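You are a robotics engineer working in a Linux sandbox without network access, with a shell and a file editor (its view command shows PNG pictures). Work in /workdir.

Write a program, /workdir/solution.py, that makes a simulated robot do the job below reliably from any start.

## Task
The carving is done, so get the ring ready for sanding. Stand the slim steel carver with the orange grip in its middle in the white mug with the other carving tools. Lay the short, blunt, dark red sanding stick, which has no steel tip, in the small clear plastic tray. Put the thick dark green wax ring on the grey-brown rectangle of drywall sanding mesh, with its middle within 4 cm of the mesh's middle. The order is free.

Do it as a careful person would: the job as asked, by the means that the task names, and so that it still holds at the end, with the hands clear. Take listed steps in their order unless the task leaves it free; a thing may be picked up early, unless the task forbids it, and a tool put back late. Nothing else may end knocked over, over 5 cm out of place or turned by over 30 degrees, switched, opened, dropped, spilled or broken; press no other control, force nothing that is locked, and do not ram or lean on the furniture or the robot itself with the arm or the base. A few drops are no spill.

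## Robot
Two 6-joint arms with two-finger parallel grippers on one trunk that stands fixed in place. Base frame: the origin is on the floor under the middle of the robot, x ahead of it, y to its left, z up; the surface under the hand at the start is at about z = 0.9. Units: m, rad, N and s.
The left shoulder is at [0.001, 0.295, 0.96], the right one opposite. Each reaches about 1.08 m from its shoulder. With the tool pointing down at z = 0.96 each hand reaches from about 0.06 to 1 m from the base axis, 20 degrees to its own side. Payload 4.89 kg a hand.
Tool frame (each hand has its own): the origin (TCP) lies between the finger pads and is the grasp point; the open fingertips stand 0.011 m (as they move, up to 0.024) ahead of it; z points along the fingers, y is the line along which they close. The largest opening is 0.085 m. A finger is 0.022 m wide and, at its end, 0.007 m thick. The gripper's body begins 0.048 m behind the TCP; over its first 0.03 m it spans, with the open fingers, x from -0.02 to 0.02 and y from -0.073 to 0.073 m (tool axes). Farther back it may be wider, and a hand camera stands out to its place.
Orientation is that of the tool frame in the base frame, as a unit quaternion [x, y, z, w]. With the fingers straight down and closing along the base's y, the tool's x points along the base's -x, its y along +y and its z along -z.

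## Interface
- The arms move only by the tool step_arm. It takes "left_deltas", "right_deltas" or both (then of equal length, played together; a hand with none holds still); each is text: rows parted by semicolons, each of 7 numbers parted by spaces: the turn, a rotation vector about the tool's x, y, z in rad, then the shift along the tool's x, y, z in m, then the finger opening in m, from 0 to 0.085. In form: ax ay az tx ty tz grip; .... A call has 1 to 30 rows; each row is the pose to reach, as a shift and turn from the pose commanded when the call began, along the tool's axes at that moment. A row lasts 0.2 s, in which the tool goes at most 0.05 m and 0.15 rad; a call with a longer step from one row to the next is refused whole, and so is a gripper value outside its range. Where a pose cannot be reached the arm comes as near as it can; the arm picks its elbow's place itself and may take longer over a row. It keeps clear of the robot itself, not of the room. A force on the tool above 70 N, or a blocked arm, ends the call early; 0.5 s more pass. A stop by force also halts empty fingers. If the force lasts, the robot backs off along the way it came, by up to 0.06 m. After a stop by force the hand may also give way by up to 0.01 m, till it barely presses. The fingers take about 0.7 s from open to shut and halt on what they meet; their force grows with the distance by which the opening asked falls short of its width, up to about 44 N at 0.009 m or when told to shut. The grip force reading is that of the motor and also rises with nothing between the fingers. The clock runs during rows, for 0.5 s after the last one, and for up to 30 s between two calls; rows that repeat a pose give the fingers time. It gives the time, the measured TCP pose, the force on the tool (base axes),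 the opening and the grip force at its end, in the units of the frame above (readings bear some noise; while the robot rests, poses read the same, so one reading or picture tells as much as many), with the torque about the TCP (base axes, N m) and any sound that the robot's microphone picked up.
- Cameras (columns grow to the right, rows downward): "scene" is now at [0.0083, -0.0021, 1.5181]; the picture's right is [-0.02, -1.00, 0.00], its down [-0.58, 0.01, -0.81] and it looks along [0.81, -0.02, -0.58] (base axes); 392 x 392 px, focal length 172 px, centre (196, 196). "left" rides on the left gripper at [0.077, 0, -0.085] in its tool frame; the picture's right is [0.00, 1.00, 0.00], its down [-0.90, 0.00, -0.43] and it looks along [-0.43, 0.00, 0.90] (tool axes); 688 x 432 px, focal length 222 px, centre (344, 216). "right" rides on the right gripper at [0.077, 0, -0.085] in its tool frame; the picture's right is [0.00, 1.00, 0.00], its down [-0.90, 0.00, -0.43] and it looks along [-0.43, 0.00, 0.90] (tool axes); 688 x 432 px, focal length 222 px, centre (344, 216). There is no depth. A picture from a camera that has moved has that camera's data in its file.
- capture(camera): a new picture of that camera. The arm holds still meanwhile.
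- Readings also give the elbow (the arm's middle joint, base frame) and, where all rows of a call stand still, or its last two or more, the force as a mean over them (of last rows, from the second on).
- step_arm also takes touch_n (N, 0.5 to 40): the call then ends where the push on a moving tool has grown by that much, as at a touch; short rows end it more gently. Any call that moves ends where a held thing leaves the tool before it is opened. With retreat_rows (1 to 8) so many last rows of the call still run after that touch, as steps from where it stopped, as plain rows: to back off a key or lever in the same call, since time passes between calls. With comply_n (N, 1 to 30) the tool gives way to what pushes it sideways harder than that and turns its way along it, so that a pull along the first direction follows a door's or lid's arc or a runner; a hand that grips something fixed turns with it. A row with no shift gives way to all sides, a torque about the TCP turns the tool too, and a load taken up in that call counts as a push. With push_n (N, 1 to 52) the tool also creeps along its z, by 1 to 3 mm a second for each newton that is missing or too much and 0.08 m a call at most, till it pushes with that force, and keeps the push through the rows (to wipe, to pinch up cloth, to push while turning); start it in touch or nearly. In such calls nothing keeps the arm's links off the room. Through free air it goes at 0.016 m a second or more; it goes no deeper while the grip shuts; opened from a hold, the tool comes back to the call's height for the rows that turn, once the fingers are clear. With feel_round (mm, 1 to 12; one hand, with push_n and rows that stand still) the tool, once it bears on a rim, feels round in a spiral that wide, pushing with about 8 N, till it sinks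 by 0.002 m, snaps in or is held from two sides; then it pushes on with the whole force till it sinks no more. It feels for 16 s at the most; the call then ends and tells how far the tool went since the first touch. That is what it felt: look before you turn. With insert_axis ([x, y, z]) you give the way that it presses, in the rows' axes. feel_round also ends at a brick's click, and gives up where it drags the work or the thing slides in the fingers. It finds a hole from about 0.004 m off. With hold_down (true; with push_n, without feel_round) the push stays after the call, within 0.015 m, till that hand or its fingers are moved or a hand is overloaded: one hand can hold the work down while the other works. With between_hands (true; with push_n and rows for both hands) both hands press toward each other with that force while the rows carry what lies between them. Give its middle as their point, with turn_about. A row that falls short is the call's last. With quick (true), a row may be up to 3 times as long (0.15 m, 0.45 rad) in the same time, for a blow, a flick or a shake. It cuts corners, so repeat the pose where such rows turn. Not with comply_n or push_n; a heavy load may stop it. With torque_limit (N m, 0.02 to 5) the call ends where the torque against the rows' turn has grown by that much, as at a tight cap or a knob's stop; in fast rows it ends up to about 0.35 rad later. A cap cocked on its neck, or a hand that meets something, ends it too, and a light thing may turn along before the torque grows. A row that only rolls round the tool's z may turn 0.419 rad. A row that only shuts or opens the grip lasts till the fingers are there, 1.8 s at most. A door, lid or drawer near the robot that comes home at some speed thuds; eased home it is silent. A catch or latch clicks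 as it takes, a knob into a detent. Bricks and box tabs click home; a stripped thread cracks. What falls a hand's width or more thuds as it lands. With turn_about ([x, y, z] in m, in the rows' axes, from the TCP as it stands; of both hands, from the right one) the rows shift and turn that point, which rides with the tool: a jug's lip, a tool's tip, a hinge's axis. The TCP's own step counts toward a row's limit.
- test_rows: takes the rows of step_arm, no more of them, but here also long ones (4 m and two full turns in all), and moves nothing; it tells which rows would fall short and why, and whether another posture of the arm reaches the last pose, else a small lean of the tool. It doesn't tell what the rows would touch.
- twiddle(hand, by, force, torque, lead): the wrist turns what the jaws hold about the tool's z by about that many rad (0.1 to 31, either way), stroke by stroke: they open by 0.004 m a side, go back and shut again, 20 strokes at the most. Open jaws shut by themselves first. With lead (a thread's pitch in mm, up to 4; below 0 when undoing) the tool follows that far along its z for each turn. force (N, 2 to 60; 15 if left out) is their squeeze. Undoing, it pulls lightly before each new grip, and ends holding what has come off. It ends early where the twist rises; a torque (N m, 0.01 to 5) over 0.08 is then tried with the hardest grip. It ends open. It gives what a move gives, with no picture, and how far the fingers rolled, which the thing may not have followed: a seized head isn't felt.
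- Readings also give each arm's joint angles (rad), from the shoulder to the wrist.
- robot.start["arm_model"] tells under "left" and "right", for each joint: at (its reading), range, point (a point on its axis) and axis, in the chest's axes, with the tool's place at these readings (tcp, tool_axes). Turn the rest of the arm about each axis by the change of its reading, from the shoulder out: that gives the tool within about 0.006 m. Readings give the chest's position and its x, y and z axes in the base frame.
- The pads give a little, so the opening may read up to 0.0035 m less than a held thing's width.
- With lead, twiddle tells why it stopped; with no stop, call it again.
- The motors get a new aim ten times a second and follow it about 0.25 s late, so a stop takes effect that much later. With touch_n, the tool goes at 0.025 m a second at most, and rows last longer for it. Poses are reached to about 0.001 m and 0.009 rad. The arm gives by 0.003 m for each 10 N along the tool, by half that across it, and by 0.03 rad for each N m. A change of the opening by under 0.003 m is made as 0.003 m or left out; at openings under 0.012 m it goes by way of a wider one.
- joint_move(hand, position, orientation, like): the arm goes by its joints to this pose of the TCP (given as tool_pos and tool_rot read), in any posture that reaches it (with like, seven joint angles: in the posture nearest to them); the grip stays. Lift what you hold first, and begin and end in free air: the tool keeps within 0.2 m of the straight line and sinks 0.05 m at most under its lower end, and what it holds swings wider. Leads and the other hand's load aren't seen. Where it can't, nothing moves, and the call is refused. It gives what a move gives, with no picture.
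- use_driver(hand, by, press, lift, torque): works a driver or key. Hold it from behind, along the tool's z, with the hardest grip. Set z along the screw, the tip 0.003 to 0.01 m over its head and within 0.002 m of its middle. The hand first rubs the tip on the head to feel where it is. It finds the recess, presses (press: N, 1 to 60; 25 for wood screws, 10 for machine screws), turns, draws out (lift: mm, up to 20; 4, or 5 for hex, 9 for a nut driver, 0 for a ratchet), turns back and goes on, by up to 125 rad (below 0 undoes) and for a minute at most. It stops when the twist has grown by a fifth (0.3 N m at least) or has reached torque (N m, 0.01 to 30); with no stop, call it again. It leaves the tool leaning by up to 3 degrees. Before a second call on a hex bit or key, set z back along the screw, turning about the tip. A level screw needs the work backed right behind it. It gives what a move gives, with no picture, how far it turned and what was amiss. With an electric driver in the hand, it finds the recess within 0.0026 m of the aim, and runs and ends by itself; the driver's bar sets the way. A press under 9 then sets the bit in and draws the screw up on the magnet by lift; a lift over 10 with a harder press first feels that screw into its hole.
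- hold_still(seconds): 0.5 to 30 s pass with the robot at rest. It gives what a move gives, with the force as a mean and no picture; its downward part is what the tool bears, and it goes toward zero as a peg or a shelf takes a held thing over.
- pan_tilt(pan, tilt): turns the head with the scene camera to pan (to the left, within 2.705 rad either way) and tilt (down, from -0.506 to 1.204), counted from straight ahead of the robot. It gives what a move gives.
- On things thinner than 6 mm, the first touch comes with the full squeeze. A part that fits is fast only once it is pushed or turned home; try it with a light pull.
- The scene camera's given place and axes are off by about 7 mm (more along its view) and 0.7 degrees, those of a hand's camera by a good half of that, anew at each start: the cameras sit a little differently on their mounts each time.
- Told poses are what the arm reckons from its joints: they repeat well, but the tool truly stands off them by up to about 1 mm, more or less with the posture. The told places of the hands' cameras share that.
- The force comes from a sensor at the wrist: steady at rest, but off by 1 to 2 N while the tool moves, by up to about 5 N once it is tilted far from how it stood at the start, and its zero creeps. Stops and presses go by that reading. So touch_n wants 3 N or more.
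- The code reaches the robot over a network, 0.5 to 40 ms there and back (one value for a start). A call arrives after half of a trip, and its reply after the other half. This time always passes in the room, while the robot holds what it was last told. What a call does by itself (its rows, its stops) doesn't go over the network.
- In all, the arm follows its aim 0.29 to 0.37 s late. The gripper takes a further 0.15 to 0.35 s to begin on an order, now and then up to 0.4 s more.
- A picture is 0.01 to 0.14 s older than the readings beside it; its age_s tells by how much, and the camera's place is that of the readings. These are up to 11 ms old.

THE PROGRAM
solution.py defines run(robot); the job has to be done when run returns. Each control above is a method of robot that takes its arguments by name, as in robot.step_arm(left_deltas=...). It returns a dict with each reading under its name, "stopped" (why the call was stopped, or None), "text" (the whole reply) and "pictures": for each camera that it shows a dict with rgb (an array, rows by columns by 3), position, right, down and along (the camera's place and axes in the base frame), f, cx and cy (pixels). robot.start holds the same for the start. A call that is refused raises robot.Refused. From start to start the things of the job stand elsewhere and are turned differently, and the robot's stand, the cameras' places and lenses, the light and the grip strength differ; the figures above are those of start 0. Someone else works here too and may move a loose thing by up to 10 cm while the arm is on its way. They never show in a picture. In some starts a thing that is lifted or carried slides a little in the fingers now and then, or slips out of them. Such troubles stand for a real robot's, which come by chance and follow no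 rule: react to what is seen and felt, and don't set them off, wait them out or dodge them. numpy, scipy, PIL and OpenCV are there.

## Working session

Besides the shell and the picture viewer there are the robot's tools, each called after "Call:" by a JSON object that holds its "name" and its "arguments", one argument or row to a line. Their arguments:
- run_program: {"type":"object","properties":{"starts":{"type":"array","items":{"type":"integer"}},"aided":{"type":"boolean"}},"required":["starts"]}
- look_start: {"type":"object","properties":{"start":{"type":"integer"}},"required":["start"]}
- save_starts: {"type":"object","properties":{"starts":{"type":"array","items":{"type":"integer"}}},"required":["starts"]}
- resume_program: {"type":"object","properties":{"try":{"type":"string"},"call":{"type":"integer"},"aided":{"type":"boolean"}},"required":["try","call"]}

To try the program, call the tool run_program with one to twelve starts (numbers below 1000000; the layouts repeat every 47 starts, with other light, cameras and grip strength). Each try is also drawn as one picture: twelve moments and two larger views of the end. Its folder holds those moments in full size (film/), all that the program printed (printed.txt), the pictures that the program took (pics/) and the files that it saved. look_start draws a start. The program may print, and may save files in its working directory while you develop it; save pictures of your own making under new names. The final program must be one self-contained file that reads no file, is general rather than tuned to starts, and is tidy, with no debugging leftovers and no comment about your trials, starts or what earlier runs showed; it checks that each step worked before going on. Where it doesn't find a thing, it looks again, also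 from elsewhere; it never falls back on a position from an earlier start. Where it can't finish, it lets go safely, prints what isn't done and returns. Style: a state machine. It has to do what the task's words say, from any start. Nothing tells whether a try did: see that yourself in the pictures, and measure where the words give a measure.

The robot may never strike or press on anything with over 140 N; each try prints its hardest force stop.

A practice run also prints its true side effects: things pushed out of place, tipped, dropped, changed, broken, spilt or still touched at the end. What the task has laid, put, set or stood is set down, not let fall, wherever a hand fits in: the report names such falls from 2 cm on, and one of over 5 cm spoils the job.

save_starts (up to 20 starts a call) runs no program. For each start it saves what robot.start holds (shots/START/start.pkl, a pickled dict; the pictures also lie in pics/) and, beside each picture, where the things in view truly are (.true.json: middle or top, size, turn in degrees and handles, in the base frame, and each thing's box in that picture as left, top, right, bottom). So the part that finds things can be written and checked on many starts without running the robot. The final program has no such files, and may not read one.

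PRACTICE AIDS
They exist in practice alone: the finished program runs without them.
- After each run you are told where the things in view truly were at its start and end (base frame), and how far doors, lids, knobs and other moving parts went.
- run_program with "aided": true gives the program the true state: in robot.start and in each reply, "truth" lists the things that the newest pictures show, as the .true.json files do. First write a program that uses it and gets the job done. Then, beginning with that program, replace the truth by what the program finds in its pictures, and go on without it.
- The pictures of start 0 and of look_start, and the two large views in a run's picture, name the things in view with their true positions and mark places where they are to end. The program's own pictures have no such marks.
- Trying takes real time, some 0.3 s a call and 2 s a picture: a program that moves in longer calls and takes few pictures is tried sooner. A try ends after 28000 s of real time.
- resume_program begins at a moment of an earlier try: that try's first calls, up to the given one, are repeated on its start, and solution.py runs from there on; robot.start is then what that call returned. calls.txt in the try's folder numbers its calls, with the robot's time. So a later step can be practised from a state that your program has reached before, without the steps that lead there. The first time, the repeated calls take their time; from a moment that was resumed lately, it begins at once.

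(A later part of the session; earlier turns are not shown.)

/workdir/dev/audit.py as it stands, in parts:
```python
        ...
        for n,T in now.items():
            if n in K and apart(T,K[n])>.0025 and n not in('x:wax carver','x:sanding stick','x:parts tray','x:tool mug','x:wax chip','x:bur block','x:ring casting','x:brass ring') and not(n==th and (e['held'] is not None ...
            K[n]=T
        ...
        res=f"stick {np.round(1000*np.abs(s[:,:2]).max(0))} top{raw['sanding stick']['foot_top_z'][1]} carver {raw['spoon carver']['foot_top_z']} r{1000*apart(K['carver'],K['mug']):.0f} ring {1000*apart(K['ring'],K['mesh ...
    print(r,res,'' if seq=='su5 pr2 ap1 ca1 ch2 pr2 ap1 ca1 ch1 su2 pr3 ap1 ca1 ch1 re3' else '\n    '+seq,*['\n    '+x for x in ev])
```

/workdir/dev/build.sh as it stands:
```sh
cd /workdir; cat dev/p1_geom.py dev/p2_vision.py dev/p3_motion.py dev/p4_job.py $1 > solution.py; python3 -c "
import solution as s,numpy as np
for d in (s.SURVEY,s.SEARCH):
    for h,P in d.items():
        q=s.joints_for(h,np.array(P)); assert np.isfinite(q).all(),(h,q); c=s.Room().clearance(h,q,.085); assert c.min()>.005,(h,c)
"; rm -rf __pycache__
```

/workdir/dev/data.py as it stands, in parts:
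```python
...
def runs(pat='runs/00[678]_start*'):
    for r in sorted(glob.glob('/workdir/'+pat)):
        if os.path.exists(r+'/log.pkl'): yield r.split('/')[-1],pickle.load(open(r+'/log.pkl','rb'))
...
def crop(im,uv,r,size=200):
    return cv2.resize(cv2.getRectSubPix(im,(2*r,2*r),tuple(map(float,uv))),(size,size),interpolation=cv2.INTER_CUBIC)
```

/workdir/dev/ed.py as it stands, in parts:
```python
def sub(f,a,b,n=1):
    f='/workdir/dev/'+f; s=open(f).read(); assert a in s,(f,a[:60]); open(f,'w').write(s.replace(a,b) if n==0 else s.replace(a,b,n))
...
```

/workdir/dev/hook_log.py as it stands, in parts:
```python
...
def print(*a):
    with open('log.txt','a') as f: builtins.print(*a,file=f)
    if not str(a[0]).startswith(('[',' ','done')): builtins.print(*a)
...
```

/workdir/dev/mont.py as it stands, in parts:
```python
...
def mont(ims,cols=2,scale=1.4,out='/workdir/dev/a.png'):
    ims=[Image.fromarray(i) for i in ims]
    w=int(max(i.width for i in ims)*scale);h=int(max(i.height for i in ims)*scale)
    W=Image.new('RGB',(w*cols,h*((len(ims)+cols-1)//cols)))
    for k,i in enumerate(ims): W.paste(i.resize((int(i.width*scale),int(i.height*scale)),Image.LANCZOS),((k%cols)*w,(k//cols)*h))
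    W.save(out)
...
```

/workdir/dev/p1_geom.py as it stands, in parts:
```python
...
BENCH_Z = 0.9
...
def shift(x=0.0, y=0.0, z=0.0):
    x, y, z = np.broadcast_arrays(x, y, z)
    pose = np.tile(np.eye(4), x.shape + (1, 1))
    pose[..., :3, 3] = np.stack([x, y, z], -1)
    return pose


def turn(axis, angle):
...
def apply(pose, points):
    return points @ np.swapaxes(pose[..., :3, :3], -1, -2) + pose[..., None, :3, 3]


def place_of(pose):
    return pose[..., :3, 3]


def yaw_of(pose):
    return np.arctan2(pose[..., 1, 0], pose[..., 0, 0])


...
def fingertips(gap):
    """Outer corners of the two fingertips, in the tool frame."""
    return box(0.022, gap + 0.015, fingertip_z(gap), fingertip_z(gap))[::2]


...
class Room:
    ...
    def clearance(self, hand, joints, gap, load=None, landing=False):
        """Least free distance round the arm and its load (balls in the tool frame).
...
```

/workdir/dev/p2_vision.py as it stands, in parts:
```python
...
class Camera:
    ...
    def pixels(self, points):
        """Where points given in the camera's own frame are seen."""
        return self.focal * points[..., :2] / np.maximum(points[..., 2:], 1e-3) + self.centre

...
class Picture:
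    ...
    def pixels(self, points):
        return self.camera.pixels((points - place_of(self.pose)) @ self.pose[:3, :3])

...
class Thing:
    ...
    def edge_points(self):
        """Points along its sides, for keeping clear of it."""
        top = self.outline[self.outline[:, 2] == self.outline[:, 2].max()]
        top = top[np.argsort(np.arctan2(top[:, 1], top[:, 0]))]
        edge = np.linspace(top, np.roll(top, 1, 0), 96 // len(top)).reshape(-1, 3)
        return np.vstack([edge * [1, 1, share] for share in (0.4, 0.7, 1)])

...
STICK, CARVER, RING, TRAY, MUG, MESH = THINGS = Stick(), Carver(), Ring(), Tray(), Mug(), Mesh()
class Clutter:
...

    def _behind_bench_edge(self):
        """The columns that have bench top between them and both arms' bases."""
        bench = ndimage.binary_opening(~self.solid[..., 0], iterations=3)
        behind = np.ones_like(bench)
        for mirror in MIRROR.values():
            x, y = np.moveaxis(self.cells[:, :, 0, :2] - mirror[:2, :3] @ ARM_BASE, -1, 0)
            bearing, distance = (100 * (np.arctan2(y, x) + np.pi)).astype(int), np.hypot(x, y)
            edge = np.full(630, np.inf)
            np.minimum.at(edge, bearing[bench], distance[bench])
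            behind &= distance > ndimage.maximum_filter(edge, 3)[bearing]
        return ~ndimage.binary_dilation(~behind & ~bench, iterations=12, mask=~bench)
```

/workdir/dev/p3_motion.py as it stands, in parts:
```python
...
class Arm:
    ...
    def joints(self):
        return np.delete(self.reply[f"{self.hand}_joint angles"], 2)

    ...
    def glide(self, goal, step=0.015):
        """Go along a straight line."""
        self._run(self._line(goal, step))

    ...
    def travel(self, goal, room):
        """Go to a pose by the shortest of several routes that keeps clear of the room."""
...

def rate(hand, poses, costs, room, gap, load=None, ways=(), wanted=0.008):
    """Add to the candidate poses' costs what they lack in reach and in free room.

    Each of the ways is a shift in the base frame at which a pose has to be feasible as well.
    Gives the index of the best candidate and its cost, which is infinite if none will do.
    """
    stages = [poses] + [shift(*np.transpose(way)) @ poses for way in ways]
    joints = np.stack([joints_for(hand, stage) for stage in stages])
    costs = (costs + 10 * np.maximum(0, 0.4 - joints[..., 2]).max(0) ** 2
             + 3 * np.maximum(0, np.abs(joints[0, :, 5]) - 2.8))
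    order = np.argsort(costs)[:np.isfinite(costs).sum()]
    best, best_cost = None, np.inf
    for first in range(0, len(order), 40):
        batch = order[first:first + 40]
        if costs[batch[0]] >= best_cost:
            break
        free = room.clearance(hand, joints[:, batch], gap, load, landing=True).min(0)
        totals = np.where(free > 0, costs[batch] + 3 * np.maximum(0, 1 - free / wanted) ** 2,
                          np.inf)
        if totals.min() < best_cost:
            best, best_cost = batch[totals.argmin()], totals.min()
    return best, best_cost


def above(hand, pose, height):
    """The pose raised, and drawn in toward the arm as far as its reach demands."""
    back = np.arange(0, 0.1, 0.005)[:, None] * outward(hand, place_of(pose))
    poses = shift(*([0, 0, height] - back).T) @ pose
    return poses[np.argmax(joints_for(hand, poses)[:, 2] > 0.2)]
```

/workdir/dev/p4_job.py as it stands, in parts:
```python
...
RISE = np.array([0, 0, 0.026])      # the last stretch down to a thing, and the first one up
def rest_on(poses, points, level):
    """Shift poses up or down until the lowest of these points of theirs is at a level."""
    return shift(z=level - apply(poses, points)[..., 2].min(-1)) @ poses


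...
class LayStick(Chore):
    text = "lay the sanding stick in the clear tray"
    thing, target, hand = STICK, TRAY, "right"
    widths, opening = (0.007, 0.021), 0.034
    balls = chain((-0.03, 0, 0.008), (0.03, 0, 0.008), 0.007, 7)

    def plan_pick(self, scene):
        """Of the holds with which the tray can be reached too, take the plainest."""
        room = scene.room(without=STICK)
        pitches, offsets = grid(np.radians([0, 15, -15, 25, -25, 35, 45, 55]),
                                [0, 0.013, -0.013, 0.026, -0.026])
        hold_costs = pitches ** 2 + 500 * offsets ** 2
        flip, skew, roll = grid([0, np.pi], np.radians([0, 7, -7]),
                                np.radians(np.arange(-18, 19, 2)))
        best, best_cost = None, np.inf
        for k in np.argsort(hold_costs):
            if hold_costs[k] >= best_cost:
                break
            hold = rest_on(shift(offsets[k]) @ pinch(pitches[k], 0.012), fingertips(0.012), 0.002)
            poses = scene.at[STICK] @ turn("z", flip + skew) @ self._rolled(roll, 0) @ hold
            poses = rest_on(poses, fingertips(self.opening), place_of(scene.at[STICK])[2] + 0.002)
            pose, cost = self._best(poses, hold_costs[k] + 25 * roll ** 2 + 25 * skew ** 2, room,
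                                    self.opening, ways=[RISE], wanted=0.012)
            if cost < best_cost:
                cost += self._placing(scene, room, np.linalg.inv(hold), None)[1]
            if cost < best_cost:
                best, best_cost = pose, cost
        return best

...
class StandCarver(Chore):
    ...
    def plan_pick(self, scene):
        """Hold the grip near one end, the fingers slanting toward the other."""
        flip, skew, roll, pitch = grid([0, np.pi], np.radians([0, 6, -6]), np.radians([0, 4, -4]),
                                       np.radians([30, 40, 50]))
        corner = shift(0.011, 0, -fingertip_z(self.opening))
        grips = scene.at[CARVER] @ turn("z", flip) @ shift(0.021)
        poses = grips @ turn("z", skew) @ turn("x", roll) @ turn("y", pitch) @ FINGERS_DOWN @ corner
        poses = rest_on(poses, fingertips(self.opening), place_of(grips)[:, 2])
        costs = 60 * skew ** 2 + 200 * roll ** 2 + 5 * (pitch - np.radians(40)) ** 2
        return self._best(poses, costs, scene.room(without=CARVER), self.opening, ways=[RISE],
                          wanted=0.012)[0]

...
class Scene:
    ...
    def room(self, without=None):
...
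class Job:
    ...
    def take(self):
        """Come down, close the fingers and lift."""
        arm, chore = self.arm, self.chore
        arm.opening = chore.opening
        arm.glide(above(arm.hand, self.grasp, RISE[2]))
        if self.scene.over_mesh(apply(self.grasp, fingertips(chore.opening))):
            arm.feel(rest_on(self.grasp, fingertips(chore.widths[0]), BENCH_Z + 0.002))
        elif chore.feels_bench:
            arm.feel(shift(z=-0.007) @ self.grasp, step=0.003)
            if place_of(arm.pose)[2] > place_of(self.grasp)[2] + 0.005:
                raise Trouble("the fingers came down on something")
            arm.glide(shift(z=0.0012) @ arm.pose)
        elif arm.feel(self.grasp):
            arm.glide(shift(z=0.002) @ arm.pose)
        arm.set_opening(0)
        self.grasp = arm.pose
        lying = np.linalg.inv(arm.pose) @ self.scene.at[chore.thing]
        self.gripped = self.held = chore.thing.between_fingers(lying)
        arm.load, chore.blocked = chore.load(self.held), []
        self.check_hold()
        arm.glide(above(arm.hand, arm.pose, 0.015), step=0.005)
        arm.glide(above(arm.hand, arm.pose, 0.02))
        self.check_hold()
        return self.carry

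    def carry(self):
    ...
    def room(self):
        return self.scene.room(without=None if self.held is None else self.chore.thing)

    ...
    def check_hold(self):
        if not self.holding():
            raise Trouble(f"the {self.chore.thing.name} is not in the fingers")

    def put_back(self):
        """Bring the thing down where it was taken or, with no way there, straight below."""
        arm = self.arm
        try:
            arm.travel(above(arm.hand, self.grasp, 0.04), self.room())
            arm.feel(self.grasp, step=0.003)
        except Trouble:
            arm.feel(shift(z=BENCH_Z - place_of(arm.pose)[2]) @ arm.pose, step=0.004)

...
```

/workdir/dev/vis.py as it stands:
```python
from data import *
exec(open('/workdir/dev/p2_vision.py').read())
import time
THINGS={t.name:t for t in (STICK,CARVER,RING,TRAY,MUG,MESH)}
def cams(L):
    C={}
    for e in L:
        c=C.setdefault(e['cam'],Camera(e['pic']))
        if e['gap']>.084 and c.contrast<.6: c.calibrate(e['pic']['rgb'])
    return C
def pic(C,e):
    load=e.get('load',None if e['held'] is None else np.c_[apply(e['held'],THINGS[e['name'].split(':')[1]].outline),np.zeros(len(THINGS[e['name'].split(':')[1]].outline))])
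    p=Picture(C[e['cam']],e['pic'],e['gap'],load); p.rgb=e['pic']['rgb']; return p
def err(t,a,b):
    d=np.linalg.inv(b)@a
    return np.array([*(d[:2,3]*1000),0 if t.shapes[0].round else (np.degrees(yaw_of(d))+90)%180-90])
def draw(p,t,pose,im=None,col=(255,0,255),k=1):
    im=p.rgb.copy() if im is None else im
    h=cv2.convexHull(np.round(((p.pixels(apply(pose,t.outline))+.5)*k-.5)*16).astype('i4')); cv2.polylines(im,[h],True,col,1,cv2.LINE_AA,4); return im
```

Call:
{"name": "run_program", "arguments": {
  "starts": [107,111,112,114],
  "aided": true
}}

```text
start 107: the program ran to its end; ended at 675 s after 321 calls; force stops 0; side effects: none; picture: runs/011_start107/film.png
truly, at the start (base frame, m): spoon carver middle [0.557, -0.506, 0.904], turned -140.0 degrees; mug top [0.792, -0.396, 0.906], turned -135.0 degrees; sanding stick middle [0.974, -0.17, 0.908], turned 5.0 degrees; clear box top [0.909, -0.269, 0.904], turned -161.0 degrees; wax ring blank middle [0.961, 0.299, 0.902], turned -115.0 degrees; drywall sanding screen middle [0.728, -0.233, 0.9], its own corners [[0.757, -0.134, 0.9], [0.632, -0.269, 0.9], [0.7, -0.332, 0.9], [0.825, -0.198, 0.9]], 100% lying open; flat wax file middle [0.584, -0.611, 0.906], turned -133.0 degrees
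truly, at the end (base frame, m): spoon carver middle [0.817, -0.413, 0.98], turned 25.0 degrees; mug top [0.792, -0.396, 0.906], turned -135.0 degrees; sanding stick middle [0.92, -0.29, 0.91], turned -49.0 degrees; clear box top [0.919, -0.289, 0.904], turned -150.0 degrees; wax ring blank middle [0.73, -0.232, 0.907], turned -162.0 degrees; drywall sanding screen middle [0.729, -0.233, 0.9], its own corners [[0.757, -0.134, 0.9], [0.632, -0.269, 0.9], [0.7, -0.332, 0.9], [0.825, -0.198, 0.9]], 100% lying open; flat wax file middle [0.584, -0.611, 0.906], turned -133.0 degrees; wax ring blank middle [0.69, -0.513, 0.904], turned -135.0 degrees; round file middle [0.617, -0.634, 0.906], turned -134.0 degrees; wax carver middle [0.782, -0.412, 0.972], turned -122.0 degrees; wax ring blank middle [0.718, -0.555, 0.906], turned -135.0 degrees; wax carver middle [0.777, -0.389, 0.972], turned -115.0 degrees; wax stock drawer middle [0.511, -0.6, 0.777], slid to 0.0 (shut 0.0, open 0.34); tool mug middle [0.779, -0.409, 0.948], turned -135.0 degrees; bench brush middle [0.64, -0.668, 0.909], turned -135.0 degrees; wax carver middle [0.806, -0.402, 0.972], turned -116.0 degrees
truly, parts that move: vice screw turns from 0 (shut) to 3060 (open) degrees: 0 at the start, 0 to 0 on the way, 0 at the end; top stack drawer slides from 0 (shut) to 340 (open) mm: 0 at the start, 0 to 0 on the way, 0 at the end; vice jaw slides from 0 (shut) to 34 (open) mm: 0 at the start, 0 to 0 on the way, 0 at the end; ball bur turns from 0 (shut) to 360 (open) degrees: 0 at the start, 0 to 0 on the way, 0 at the end; pencil drawer slides from 0 (shut) to 280 (open) mm: 0 at the start, 0 to 0 on the way, 0 at the end; tweezer leg turns from 0 (shut) to 5 (open) degrees: -0 at the start, -0 to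 -0 on the way, -0 at the end; micromotor switch turns from 0 (shut) to -24 (open) degrees: -0 at the start, -0 to -0 on the way, -0 at the end; small right drawer slides from 0 (shut) to 220 (open) mm: 0 at the start, 0 to 0 on the way, 0 at the end
drop 7/11 at [ 0.925 -0.237  0.971]
carry: dropped
check: the sanding stick is not in its place
carry: the tray is nowhere to be seen
check: the sanding stick is not in its place
carry: the tray is nowhere to be seen
check: the sanding stick is not in its place
take: the sanding stick is not in the fingers
check: the sanding stick is not in its place
drop 7/17 at [ 0.681 -0.398  1.05 ]
carry: dropped
check: the carver is not in its place
drop 17/17 at [ 0.726 -0.235  0.971]
carry: dropped

start 111: the program ran to its end; ended at 376 s after 192 calls; force stops 0; side effects: none; picture: runs/011_start111/film.png
truly, at the start (base frame, m): spoon carver middle [0.364, -0.454, 0.904], turned 57.0 degrees; mug top [0.757, -0.36, 0.906], turned -135.0 degrees; sanding stick middle [0.926, -0.121, 0.908], turned 28.0 degrees; clear box top [1.009, -0.221, 0.904], turned -163.0 degrees; wax ring blank middle [0.926, 0.335, 0.902], turned -115.0 degrees; drywall sanding screen middle [0.693, -0.198, 0.9], its own corners [[0.722, -0.099, 0.9], [0.596, -0.233, 0.9], [0.664, -0.297, 0.9], [0.79, -0.162, 0.9]], 100% lying open; wax carver middle [0.747, -0.376, 0.972], turned -121.0 degrees; wax carver middle [0.742, -0.354, 0.972], turned -116.0 degrees; wax ring blank middle [0.654, -0.477, 0.904], turned -135.0 degrees; flat wax file middle [0.549, -0.575, 0.906], turned -133.0 degrees; wax carver middle [0.771, -0.367, 0.972], turned -115.0 degrees; wax carver middle [0.767, -0.346, 0.973], turned -117.0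 degrees; tool mug middle [0.744, -0.374, 0.948], turned -135.0 degrees; round file middle [0.582, -0.599, 0.906], turned -134.0 degrees; wax ring blank middle [0.682, -0.52, 0.906], turned -135.0 degrees; bench brush middle [0.605, -0.633, 0.909], turned -135.0 degrees
truly, at the end (base frame, m): spoon carver middle [0.758, -0.356, 0.976], turned -86.0 degrees; mug top [0.757, -0.36, 0.906], turned -135.0 degrees; sanding stick middle [1.011, -0.221, 0.91], turned -147.0 degrees; clear box top [1.009, -0.221, 0.904], turned -163.0 degrees; wax ring blank middle [0.695, -0.197, 0.907], turned -177.0 degrees; drywall sanding screen middle [0.694, -0.197, 0.9], its own corners [[0.723, -0.099, 0.9], [0.597, -0.233, 0.9], [0.665, -0.296, 0.9], [0.791, -0.162, 0.9]], 100% lying open; flat wax file middle [0.549, -0.575, 0.906], turned -133.0 degrees; wax ring blank middle [0.654, -0.477, 0.904], turned -135.0 degrees; round file middle [0.582, -0.599, 0.906], turned -134.0 degrees; wax ring blank middle [0.682, -0.52, 0.906], turned -135.0 degrees; wax carver middle [0.747, -0.376, 0.972], turned -119.0 degrees; bench brush middle [0.605, -0.633, 0.909], turned -135.0 degrees; wax carver middle [0.742, -0.355, 0.972], turned -114.0 degrees; tool mug middle [0.744, -0.374, 0.948], turned -135.0 degrees; wax carver middle [0.771, -0.367, 0.972], turned -116.0 degrees; wax tablet middle [0.431, -0.714, 0.906], turned -127.0 degrees
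truly, parts that move: vice screw turns from 0 (shut) to 3060 (open) degrees: 0 at the start, 0 to 0 on the way, 0 at the end; top stack drawer slides from 0 (shut) to 340 (open) mm: 0 at the start, 0 to 0 on the way, 0 at the end; vice jaw slides from 0 (shut) to 34 (open) mm: 0 at the start, 0 to 0 on the way, 0 at the end; ball bur turns from 0 (shut) to 360 (open) degrees: 0 at the start, 0 to 0 on the way, 0 at the end; micromotor dial turns from 0 (shut) to 180 (open) degrees: 0 at the start, 0 to 0 on the way, 0 at the end; ball bur turns from 0 (shut) to 360 (open) degrees: 0 at the start, 0 to 0 on the way, 0 at the end; pencil drawer slides from 0 (shut) to 280 (open) mm: 0 at the start, 0 to 0 on the way, 0 at the end; small right drawer slides from 0 (shut) to 220 (open) mm: 0 at the start, 0 to 0 on the way, 0 at the end
drop 13/14 at [ 0.983 -0.195  0.969]
carry: dropped
check: the sanding stick is not in its place
drop 10/16 at [ 0.652 -0.308  1.095]
carry: dropped
check: the carver is not in its place
drop 15/17 at [ 0.732 -0.14   0.968]
carry: dropped
check: the ring is not in its place

start 112: the program ran to its end; ended at 303 s after 146 calls; force stops 0; side effects: none; picture: runs/011_start112/film.png
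truly, at the start (base frame, m): spoon carver middle [0.486, -0.224, 0.904], turned -141.0 degrees; mug top [0.757, -0.29, 0.906], turned -135.0 degrees; sanding stick middle [0.791, 0.098, 0.908], turned -25.0 degrees; clear box top [0.885, -0.213, 0.904], turned 30.0 degrees; drywall sanding screen middle [0.693, -0.127, 0.9], its own corners [[0.722, -0.028, 0.9], [0.596, -0.163, 0.9], [0.664, -0.226, 0.9], [0.79, -0.092, 0.9]], 100% lying open
truly, at the end (base frame, m): spoon carver middle [0.786, -0.285, 0.98], turned 142.0 degrees; mug top [0.757, -0.289, 0.906], turned -135.0 degrees; sanding stick middle [0.885, -0.213, 0.912], turned 121.0 degrees; clear box top [0.885, -0.213, 0.904], turned 30.0 degrees; wax ring blank middle [0.693, -0.126, 0.907], turned -168.0 degrees; drywall sanding screen middle [0.693, -0.127, 0.9], its own corners [[0.722, -0.028, 0.9], [0.596, -0.163, 0.9], [0.664, -0.226, 0.9], [0.79, -0.092, 0.9]], 100% lying open; flat wax file middle [0.549, -0.505, 0.906], turned -133.0 degrees; round file middle [0.582, -0.528, 0.906], turned -134.0 degrees; wax ring blank middle [0.654, -0.406, 0.904], turned -135.0 degrees; wax tablet middle [0.431, -0.643, 0.906], turned -127.0 degrees; bench brush middle [0.605, -0.562, 0.909], turned -135.0 degrees; wax ring blank middle [0.682, -0.449, 0.906], turned -135.0 degrees; wax stock drawer middle [0.475, -0.494, 0.777], slid to 0.0 (shut 0.0, open 0.34); wax carver middle [0.747, -0.304, 0.971], turned -123.0 degrees; wax pen middle [0.621, -0.652, 0.92], turned -135.0 degrees; wax carver middle [0.743, -0.281, 0.972], turned -116.0 degrees
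truly, parts that move: vice screw turns from 0 (shut) to 3060 (open) degrees: 0 at the start, 0 to 0 on the way, 0 at the end; vice jaw slides from 0 (shut) to 34 (open) mm: 0 at the start, 0 to 0 on the way, 0 at the end; ball bur turns from 0 (shut) to 360 (open) degrees: 0 at the start, 0 to 0 on the way, 0 at the end; thumb screw turns from 0 (shut) to 360 (open) degrees: 0 at the start, 0 to 0 on the way, 0 at the end; pencil drawer slides from 0 (shut) to 280 (open) mm: 0 at the start, 0 to 0 on the way, 0 at the end; small right drawer slides from 0 (shut) to 220 (open) mm: 0 at the start, 0 to 0 on the way, 0 at the end; tweezer leg turns from 0 (shut) to 5 (open) degrees: -0 at the start, -0 to -0 on the way, -0 at the end; top stack drawer slides from 0 (shut) to 340 (open) mm: 0 at the start, 0 to 0 on the way, 0 at the end
drop 13/31 at [ 0.833 -0.04   0.962]
carry: dropped
drop 3/15 at [ 0.543 -0.175  0.986]
carry: dropped
drop 9/17 at [0.847 0.104 0.964]
carry: dropped

start 114: the program ran to its end; ended at 342 s after 158 calls; force stops 0; side effects: none; picture: runs/011_start114/film.png
truly, at the start (base frame, m): spoon carver middle [0.545, -0.337, 0.904], turned 82.0 degrees; mug top [0.827, -0.29, 0.906], turned -135.0 degrees; sanding stick middle [0.776, 0.004, 0.908], turned -81.0 degrees; clear box top [0.984, -0.177, 0.904], turned -106.0 degrees; wax ring blank middle [0.997, 0.405, 0.902], turned -115.0 degrees; drywall sanding screen middle [0.764, -0.127, 0.9], its own corners [[0.792, -0.028, 0.9], [0.667, -0.163, 0.9], [0.735, -0.226, 0.9], [0.86, -0.092, 0.9]], 100% lying open; flat wax file middle [0.62, -0.505, 0.906], turned -133.0 degrees; wax ring blank middle [0.725, -0.406, 0.904], turned -135.0 degrees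; wax carver middle [0.818, -0.306, 0.972], turned -121.0 degrees; wax carver middle [0.812, -0.283, 0.972], turned -116.0 degrees; wax carver middle [0.842, -0.296, 0.972], turned -115.0 degrees; wax carver middle [0.837, -0.276, 0.973], turned -117.0 degrees; tool mug middle [0.814, -0.303, 0.948], turned -135.0 degrees; round file middle [0.652, -0.528, 0.906], turned -134.0 degrees; wax ring blank middle [0.753, -0.449, 0.906], turned -135.0 degrees; bench brush middle [0.675, -0.562, 0.909], turned -135.0 degrees
truly, at the end (base frame, m): spoon carver middle [0.826, -0.26, 0.979], turned 30.0 degrees; mug top [0.827, -0.29, 0.906], turned -135.0 degrees; sanding stick middle [0.985, -0.176, 0.91], turned -177.0 degrees; clear box top [0.983, -0.177, 0.904], turned -105.0 degrees; wax ring blank middle [0.764, -0.129, 0.907], turned -146.0 degrees; drywall sanding screen middle [0.764, -0.127, 0.9], its own corners [[0.792, -0.028, 0.9], [0.667, -0.163, 0.9], [0.735, -0.226, 0.9], [0.86, -0.092, 0.9]], 100% lying open; flat wax file middle [0.62, -0.505, 0.906], turned -133.0 degrees; wax tablet middle [0.502, -0.643, 0.906], turned -127.0 degrees; round file middle [0.652, -0.528, 0.906], turned -134.0 degrees; bench brush middle [0.675, -0.562, 0.909], turned -135.0 degrees; wax ring blank middle [0.725, -0.406, 0.904], turned -135.0 degrees; wax stock drawer middle [0.546, -0.494, 0.777], slid to 0.0 (shut 0.0, open 0.34); scale power button middle [0.407, -0.742, 0.919], slid to -0.0 (shut 0.0, open 0.002); wax ring blank middle [0.753, -0.449, 0.906], turned -135.0 degrees; wax pen middle [0.691, -0.652, 0.92], turned -135.0 degrees; polish tin middle [0.516, -0.757, 0.908], turned -135.0 degrees
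truly, parts that move: wax stock drawer slides from 0 (shut) to 340 (open) mm: 0 at the start, 0 to 0 on the way, 0 at the end; vice screw turns from 0 (shut) to 3060 (open) degrees: 0 at the start, 0 to 0 on the way, 0 at the end; vice jaw slides from 0 (shut) to 34 (open) mm: 0 at the start, 0 to 0 on the way, 0 at the end; top stack drawer slides from 0 (shut) to 340 (open) mm: 0 at the start, 0 to 0 on the way, 0 at the end; ball bur turns from 0 (shut) to 360 (open) degrees: 0 at the start, 0 to 0 on the way, 0 at the end; pencil drawer slides from 0 (shut) to 280 (open) mm: 0 at the start, 0 to 0 on the way, 0 at the end; small right drawer slides from 0 (shut) to 220 (open) mm: 0 at the start, 0 to 0 on the way, 0 at the end; second stack drawer slides from 0 (shut) to 340 (open) mm: 0 at the start, 0 to 0 on the way, 0 at the end
drop 11/12 at [ 0.974 -0.139  0.975]
carry: dropped
check: the sanding stick is not in its place
drop 2/15 at [ 0.591 -0.292  0.99 ]
carry: dropped
drop 10/17 at [0.86  0.093 0.967]
carry: dropped
```

```bash
cd /workdir/dev; export OMP_NUM_THREADS=1; python3 audit.py '011*' | grep -v 'drop\|check:'; grep -v '^\[.*\(prep\|check\)' ../runs/011_start107/log.txt | head -40 | cut -c1-120
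```

```text
011_start107 stick [37. 14.] top0.916 carver [0.905, 1.054] r30 ring 1 err[3.7, 0.9, 1.0, 0.4, 1.3] 
    su5 pr2 ap1 ch2 pr3 ap1 ca29 ch2 pr3 ap1 ca22 ch2 pr3 ap1 ch2 pr3 ap1 ca1 ch2 pr2 ap1 ch4 pr4 ap1 ca1 ch1 su2 pr5 ap1 ch1 re3 
    tray@14 moved 34 
    tray@15 moved 108 
    tray@16 moved 108 
    tray@17 moved 343 
    held sanding stick@17 off [ 1.  2. -3.] 
    tray@18 moved 396 
    tray@19 moved 142 
    tray@20 moved 64 
    tray@21 moved 244 
    tray@22 moved 134 
    tray@23 moved 194 
    x:cylinder bur@23 moved 113 
    tray@24 moved 318 
    tray@25 moved 224 
    x:cylinder bur@25 moved 113 
    tray@26 moved 95 
    tray@27 moved 159 
    tray@28 moved 254 
    tray@29 moved 222 
    tray@30 moved 328 
    tray@32 moved 488 
    tray@33 moved 121 
    x:cylinder bur@33 moved 111 
    tray@34 moved 46 
    x:cone bur@34 moved 38 
    tray@35 moved 387 
    tray@36 moved 241 
    tray@37 moved 424 
    tray@38 moved 126 
    tray@39 moved 734 
    tray@40 moved 432 
    tray@41 moved 140 
    tray@42 moved 426 
    tray@43 moved 571 
    x:cylinder bur@44 moved 111 
    tray@49 moved 30 
    tray@50 moved 98 
    tray@51 moved 123 
    tray@52 moved 257 
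    tray@53 moved 132 
    tray@54 moved 62 
    tray@55 moved 60 
    tray@56 moved 302 
    tray@57 moved 155 
    tray@58 moved 191 
    tray@59 moved 94 
    tray@60 moved 307 
    tray@61 moved 258 
    tray@62 moved 705 
    tray@63 moved 362 
    tray@64 moved 178 
    tray@65 moved 508 
    tray@66 moved 248 
    tray@67 moved 418 
    tray@68 moved 269 
    tray@69 moved 444 
    tray@70 moved 503 
    tray@71 moved 600 
    tray@77 moved 8 
    x:cone bur@82 moved 69 
    carry: the tray is nowhere to be seen 
    carry: the tray is nowhere to be seen 
    take: the sanding stick is not in the fingers 
011_start111 stick [18. 37.] top0.916 carver [0.904, 1.048] r4 ring 1 err[2.0, 1.8, 1.8, 1.4, 1.4, 2.0] 
    su5 pr2 ap1 ch12 pr3 ap1 ca3 ch3 pr2 ap1 ch4 pr5 ap1 ca1 ch1 su2 pr3 ap1 ch2 pr3 ap1 ca1 ch1 re4 
    x:cylinder bur@9 moved 112 
    x:cylinder bur@10 moved 112 
    x:cone bur@20 moved 69 
    x:cone bur@21 moved 69 
    x:ball bur@21 moved 37 
    x:cone bur@24 moved 69 
    held sanding stick@25 off [ 2. -0. -4.] 
    held sanding stick@26 off [ 1.  0. -5.] 
    x:cone bur@27 moved 69 
    x:ball bur@27 moved 37 
011_start112 stick [37.  6.] top0.92 carver [0.905, 1.054] r29 ring 1 err[0.4, 0.9, 0.9, 2.3, 0.9, 0.9] 
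    su5 pr2 ap1 pr3 ap1 ca1 ch2 pr2 ap1 pr3 ap1 ca1 ch1 su2 pr3 ap1 pr3 ap1 ca1 ch1 re4 
    sanding stick@8 moved 163 
    carver@18 moved 62 
    ring@30 moved 314 
011_start114 stick [38. 19.] top0.916 carver [0.905, 1.053] r30 ring 2 err[1.7, 1.7, 2.2, 1.4, 0.8, 2.1] 
    su5 pr2 ap1 ch3 pr3 ap1 ca1 ch3 pr2 ap1 pr3 ap1 ca1 ch1 su2 pr3 ap1 pr3 ap1 ca1 ch1 re4 
    carver@22 moved 48 
    ring@35 moved 340 
[24s cpu6.4 pic5] survey:sanding stick p=[ 0.808 -0.34   1.078] z=[-0.04 -0.19 -0.98] gap=0.0850
[40s cpu0.7 pic8] approach:sanding stick p=[ 0.966 -0.179  0.986] z=[ 0.13  0.43 -0.89] gap=0.0506
   feel True short [-0.0003 -0.0004  0.0051] tip 0.9 roll 10 q [0.42 1.49] 
[51s cpu0.0 pic8] take:sanding stick p=[ 0.97  -0.177  0.966] z=[ 0.13  0.44 -0.89] gap=0.0122
drop 7/11 at [ 0.925 -0.237  0.971]
[56s cpu0.1 pic8] carry:sanding stick p=[ 0.925 -0.237  0.971] z=[ 0.32  0.22 -0.92] gap=0.0000
carry: dropped
[60s cpu0.0 pic8] recover:sanding stick p=[ 0.913 -0.245  1.008] z=[ 0.32  0.22 -0.92] gap=0.0109
check: the sanding stick is not in its place
[91s cpu1.0 pic14] approach:sanding stick p=[ 0.927 -0.248  1.   ] z=[ 0.45  0.36 -0.82] gap=0.0499
   feel True short [-0.      0.0006  0.003 ] tip 0.9145 roll -3 q [1.2  2.61] 
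[106s cpu0.0 pic14] take:sanding stick p=[ 0.927 -0.246  0.977] z=[ 0.46  0.35 -0.82] gap=0.0192
[225s cpu12.9 pic43] carry:sanding stick p=[ 0.36  -0.519  1.099] z=[-0.2   0.   -0.98] gap=0.0192
carry: the tray is nowhere to be seen
   feel False short [0.0002 0.0001 0.0003] tip 0.9154 roll -3 q [1.19 2.61] 
[239s cpu0.1 pic43] recover:sanding stick p=[ 0.91  -0.26   0.975] z=[ 0.45  0.35 -0.82] gap=0.0301
check: the sanding stick is not in its place
[267s cpu0.9 pic49] approach:sanding stick p=[ 0.914 -0.265  1.   ] z=[ 0.13  0.28 -0.95] gap=0.0506
   feel False short [ 0.0003 -0.0004  0.0003] tip 0.9091 roll -10 q [0.86 2.62] 
[282s cpu0.0 pic49] take:sanding stick p=[ 0.914 -0.264  0.974] z=[ 0.13  0.28 -0.95] gap=0.0195
[367s cpu10.5 pic71] carry:sanding stick p=[ 0.36  -0.52   1.101] z=[-0.2   0.   -0.98] gap=0.0192
carry: the tray is nowhere to be seen
   feel True short [-0.0003 -0.0004  0.0078] tip 0.9191 roll -10 q [0.84 2.63] 
[381s cpu0.1 pic71] recover:sanding stick p=[ 0.909 -0.276  0.987] z=[ 0.13  0.27 -0.95] gap=0.0301
check: the sanding stick is not in its place
[410s cpu1.0 pic77] approach:sanding stick p=[ 0.901 -0.276  1.   ] z=[ 0.19  0.24 -0.95] gap=0.0499
   feel False short [ 0.0004 -0.0001 -0.0002] tip 0.9087 roll -10 q [1.01 2.79] 
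[426s cpu0.0 pic77] take:sanding stick p=[ 0.901 -0.274  0.974] z=[ 0.19  0.25 -0.95] gap=0.0000
take: the sanding stick is not in the fingers
[430s cpu0.0 pic77] recover:sanding stick p=[ 0.894 -0.285  1.013] z=[ 0.19  0.25 -0.95] gap=0.0109
check: the sanding stick is not in its place
[460s cpu0.9 pic83] approach:sanding stick p=[ 0.934 -0.278  0.997] z=[ 0.49  0.12 -0.86] gap=0.0499
   feel True short [ 0.0002 -0.0002  0.0048] tip 0.9132 roll 4 q [1.18 2.77] 
[472s cpu0.0 pic83] take:sanding stick p=[ 0.933 -0.277  0.976] z=[ 0.49  0.12 -0.86] gap=0.0160
[474s cpu0.1 pic84] carry:sanding stick p=[ 0.926 -0.284  0.969] z=[ 0.22  0.13 -0.97] gap=0.0160
   feel True short [0.0002 0.0003 0.0046] tip 0.9043 roll 0 q [0.92 2.61] 
[482s cpu0.0 pic84] set_down:sanding stick p=[ 0.919 -0.288  0.969] z=[ 0.23  0.13 -0.96] gap=0.0272
[503s cpu0.1 pic89] approach:carver p=[ 0.579 -0.489  0.98 ] z=[-0.49 -0.42 -0.77] gap=0.0506
   feel True short [-0.0001  0.0002  0.0071] tip 0.9002 roll 0 q [ 1.6  -0.74] 
[514s cpu0.0 pic89] take:carver p=[ 0.578 -0.488  0.961] z=[-0.49 -0.42 -0.77] gap=0.0070
```

```bash
cd /workdir/dev; export OMP_NUM_THREADS=1; cat > show.py <<'E'
"""show.py thing R run_start:idx... : crops round a thing's believed pose with outlines"""
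from vis import *
t=[v for k,v in THINGS.items() if sys.argv[1] in k][0]; ims=[]
for a in sys.argv[3:]:
    r,ks=a.split(':'); n,s=r.split('_'); r,L=next(runs(f'runs/{int(n):03d}_start{s}')); C=cams(L)
    for k in map(int,ks.split(',')):
        e=L[k]; p=pic(C,e); at=L[min(k+1,len(L)-1)]['at']; im=draw(p,t,at[t.name])
        if e['held'] is not None: im=draw(p,THINGS[e['name'].split(':')[1]],p.tool@e['held'],im,(0,255,255))
        ims.append(crop(im,p.pixels(apply(at[t.name],t.outline)).mean(0),int(sys.argv[2]),260))
        print(a[:6],k,e['name'],np.round(place_of(at[t.name])*1000,1),round(float(np.degrees(yaw_of(at[t.name])))),round(float(np.degrees(at[t.name][2,0]))))
mont(ims,min(6,len(ims)),1)
E
python3 show.py stick 90 11_107:12,13,48,76,82 11_111:8,13,14,18,22 11_114:8,13
```

```text
11_107 12 prepare:sanding stick [ 929.1 -244.7  916.5] 34 20
11_107 13 approach:sanding stick [ 928.6 -244.5  916.5] 33 20
11_107 48 approach:sanding stick [ 928.4 -252.5  913.7] 33 14
11_107 76 approach:sanding stick [ 929.4 -259.4  900. ] -163 0
11_107 82 approach:sanding stick [ 933.1 -278.9  913.4] 22 15
11_111 8 check:sanding stick [1003.3 -188.3  900. ] 17 0
11_111 13 check:sanding stick [ 990.5 -158.2  900. ] 50 0
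11_111 14 check:sanding stick [ 990.5 -158.2  900. ] 50 0
11_111 18 check:sanding stick [ 990.5 -158.2  900. ] 50 0
11_111 22 prepare:sanding stick [ 991.7 -156.1  899. ] 50 0
11_114 8 check:sanding stick [ 997.4 -162.3  911. ] 36 0
11_114 13 prepare:sanding stick [ 998.1 -162.2  913. ] 36 19
```

View /workdir/dev/a.png

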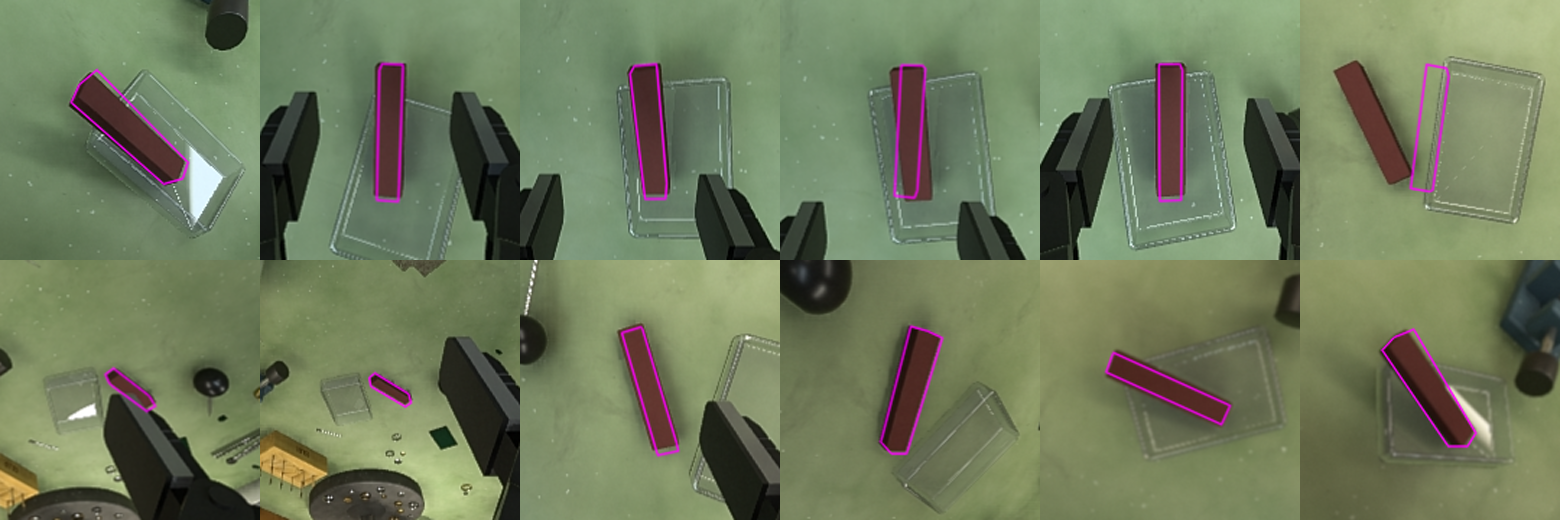

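```bash
cd /workdir/dev; export OMP_NUM_THREADS=1; cat > t18.py <<'E'
from vis import *
ims=[]
for pat,off in(('runs/010_start101',1),('runs/010_start104',1)):
    r,L=next(runs(pat)); C=cams(L)
    k=[k for k,e in enumerate(L) if e['name']=='survey:ring'][off]; p=pic(C,L[k]); at=L[k+5]['at']
    c=place_of(at['ring']); u=np.arange(-.3,.3,.001)
    X,Y=np.meshgrid(c[0]-u,c[1]-.1-u,indexing='ij'); uv=p.pixels(np.stack([X,Y,0*X+.9],-1)).astype('f4')
    im=cv2.remap(p.rgb,uv[...,0],uv[...,1],cv2.INTER_LINEAR); im=(255*(im/255.)**.7).astype('u1')
    f=lambda P:(int((c[1]-.1-P[1]+.3)*1000),int((c[0]-P[0]+.3)*1000))
    cv2.line(im,f(c),f(place_of(at['mesh'])),(255,0,255),1); ims.append(im)
mont(ims,2,1)
E
python3 t18.py
```

```text
(no output)
```

View /workdir/dev/a.png

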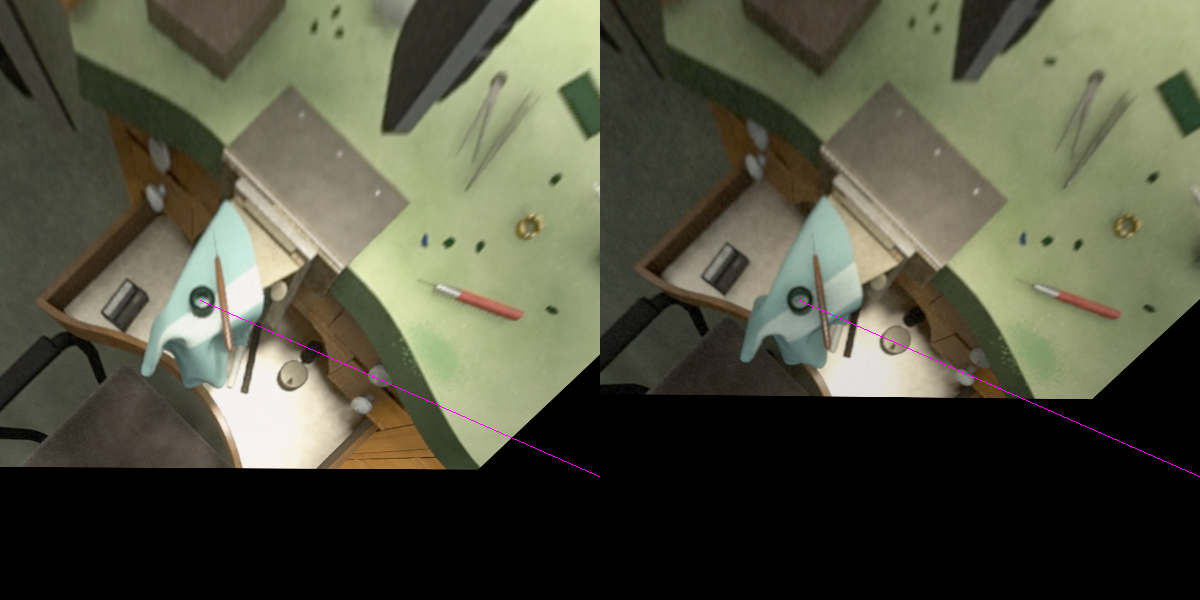

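```bash
cd /workdir/dev; export OMP_NUM_THREADS=1; python3 - <<'E'
from ed import *
V='p2_vision.py'; J='p4_job.py'; M='p3_motion.py'
sub(M,'''def rate(hand, poses, costs, room, gap, load=None, ways=(), wanted=0.008):
    """Add to the candidate poses' costs what they lack in reach and in free room.

    Each of the ways is a shift in the base frame at which a pose has to be feasible as well.
''','''def rate(hand, poses, costs, room, gap, load=None, ways=(), wanted=0.008, closing_to=None):
    """Add to the candidate poses' costs what they lack in reach and in free room.

    Each of the ways is a shift in the base frame at which a pose has to be feasible as well.
    Fingers that are closing to a smaller gap should catch nothing of the room as they do so.
''')
sub(M,'''        if totals.min() < best_cost:''','''        if closing_to is not None:
            totals += 10 * (room.clearance(hand, joints[0, batch], closing_to, landing=True) < 0)
        if totals.min() < best_cost:''')
sub(J,'widths, opening = (0.007, 0.021), 0.034','widths, opening = (0.008, 0.0175), 0.032')
sub(J,'''            poses = rest_on(poses, fingertips(self.opening), place_of(scene.at[STICK])[2] + 0.002)
''','''            underside = place_of(scene.at[STICK] @ turn("z", flip) @ shift(offsets[k]))[:, 2]
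            poses = rest_on(poses, fingertips(self.opening), underside + 0.002)
''')
sub(J,'self.opening, ways=[RISE], wanted=0.012)','self.opening, ways=[RISE], wanted=0.012, closing_to=0.019)')
sub(J,'''                          wanted=0.012)[0]''','''                          wanted=0.012, closing_to=0.012)[0]''')
sub(J,'''        elif chore.feels_bench:
''','''        elif chore.feels_bench and place_of(self.scene.at[chore.thing])[2] < BENCH_Z + 0.005:
''')
sub(J,'''        arm.glide(above(arm.hand, arm.pose, 0.02))
        self.check_hold()
''','''        arm.glide(above(arm.hand, arm.pose, 0.02))
        self.get_over_bench()
        self.check_hold()
''')
sub(J,'''    def put_back(self):''','''    def get_over_bench(self):
        """Bring what was taken beyond the bench's edge over the bench top by the shortest way."""
        arm = self.arm
        ways = (self.scene.clutter.bare_spots() - place_of(arm.pose))[:, :2]
        lengths = np.linalg.norm(ways, axis=1)
        if (lengths > 0.08).all():
            poses = shift(*ways.T, 0.01) @ arm.pose
            index, _ = rate(arm.hand, poses, 30 * lengths, self.room(), arm.gap, arm.load,
                            wanted=0.025)
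            if index is not None:
                with suppress(NoWay):
                    arm.travel(poses[index], self.room())

    def put_back(self):''')
sub(V,'''    def _behind_bench_edge(self):''','''    def bare_spots(self):
        """Places with bare bench top all round."""
        return self.cells[:, :, 0][ndimage.binary_erosion(~self.solid[..., 0], iterations=6)]

    def _behind_bench_edge(self):''')
sub('audit.py',"and n not in(","and 'bur' not in n and n not in(")
sub('audit.py',"for x in ev])","for x in (ev if len(ev)<14 else ev[:4]+ev[-9:])])")
E
cat > hook_move.py <<'E'

# practice only: spoil the believed places, as if things had been moved
import random
MOVED=set()
def spoil(name,which):
    f=getattr(Job,name)
    def g(self):
        nxt=f(self); t=getattr(self.chore,which)
        if t not in MOVED and t is not MUG:
            MOVED.add(t); rnd=random.Random(int(1e7*abs(self.scene.at[t][0,3])))
            for _ in range(200):
                d=rnd.uniform(.015,.04 if t is RING else .1); a=rnd.uniform(0,6.3)
                T=shift(d*np.cos(a),d*np.sin(a))@self.scene.at[t]@turn('z',rnd.uniform(-.4,.4))
                if t is RING or self.scene.room(without=t).tree.query(apply(T,t.edge_points()))[0].min()>.012 and T[0,3]<1.05: break
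            self.scene.at[t]=T; print('spoil',t.name,round(d,3))
        return nxt
    g.__name__=name; setattr(Job,name,g)
spoil('prepare','thing'); spoil('take','target')
E
sh build.sh "dev/hook_log.py dev/hook_move.py"
```

```text
(no output)
```

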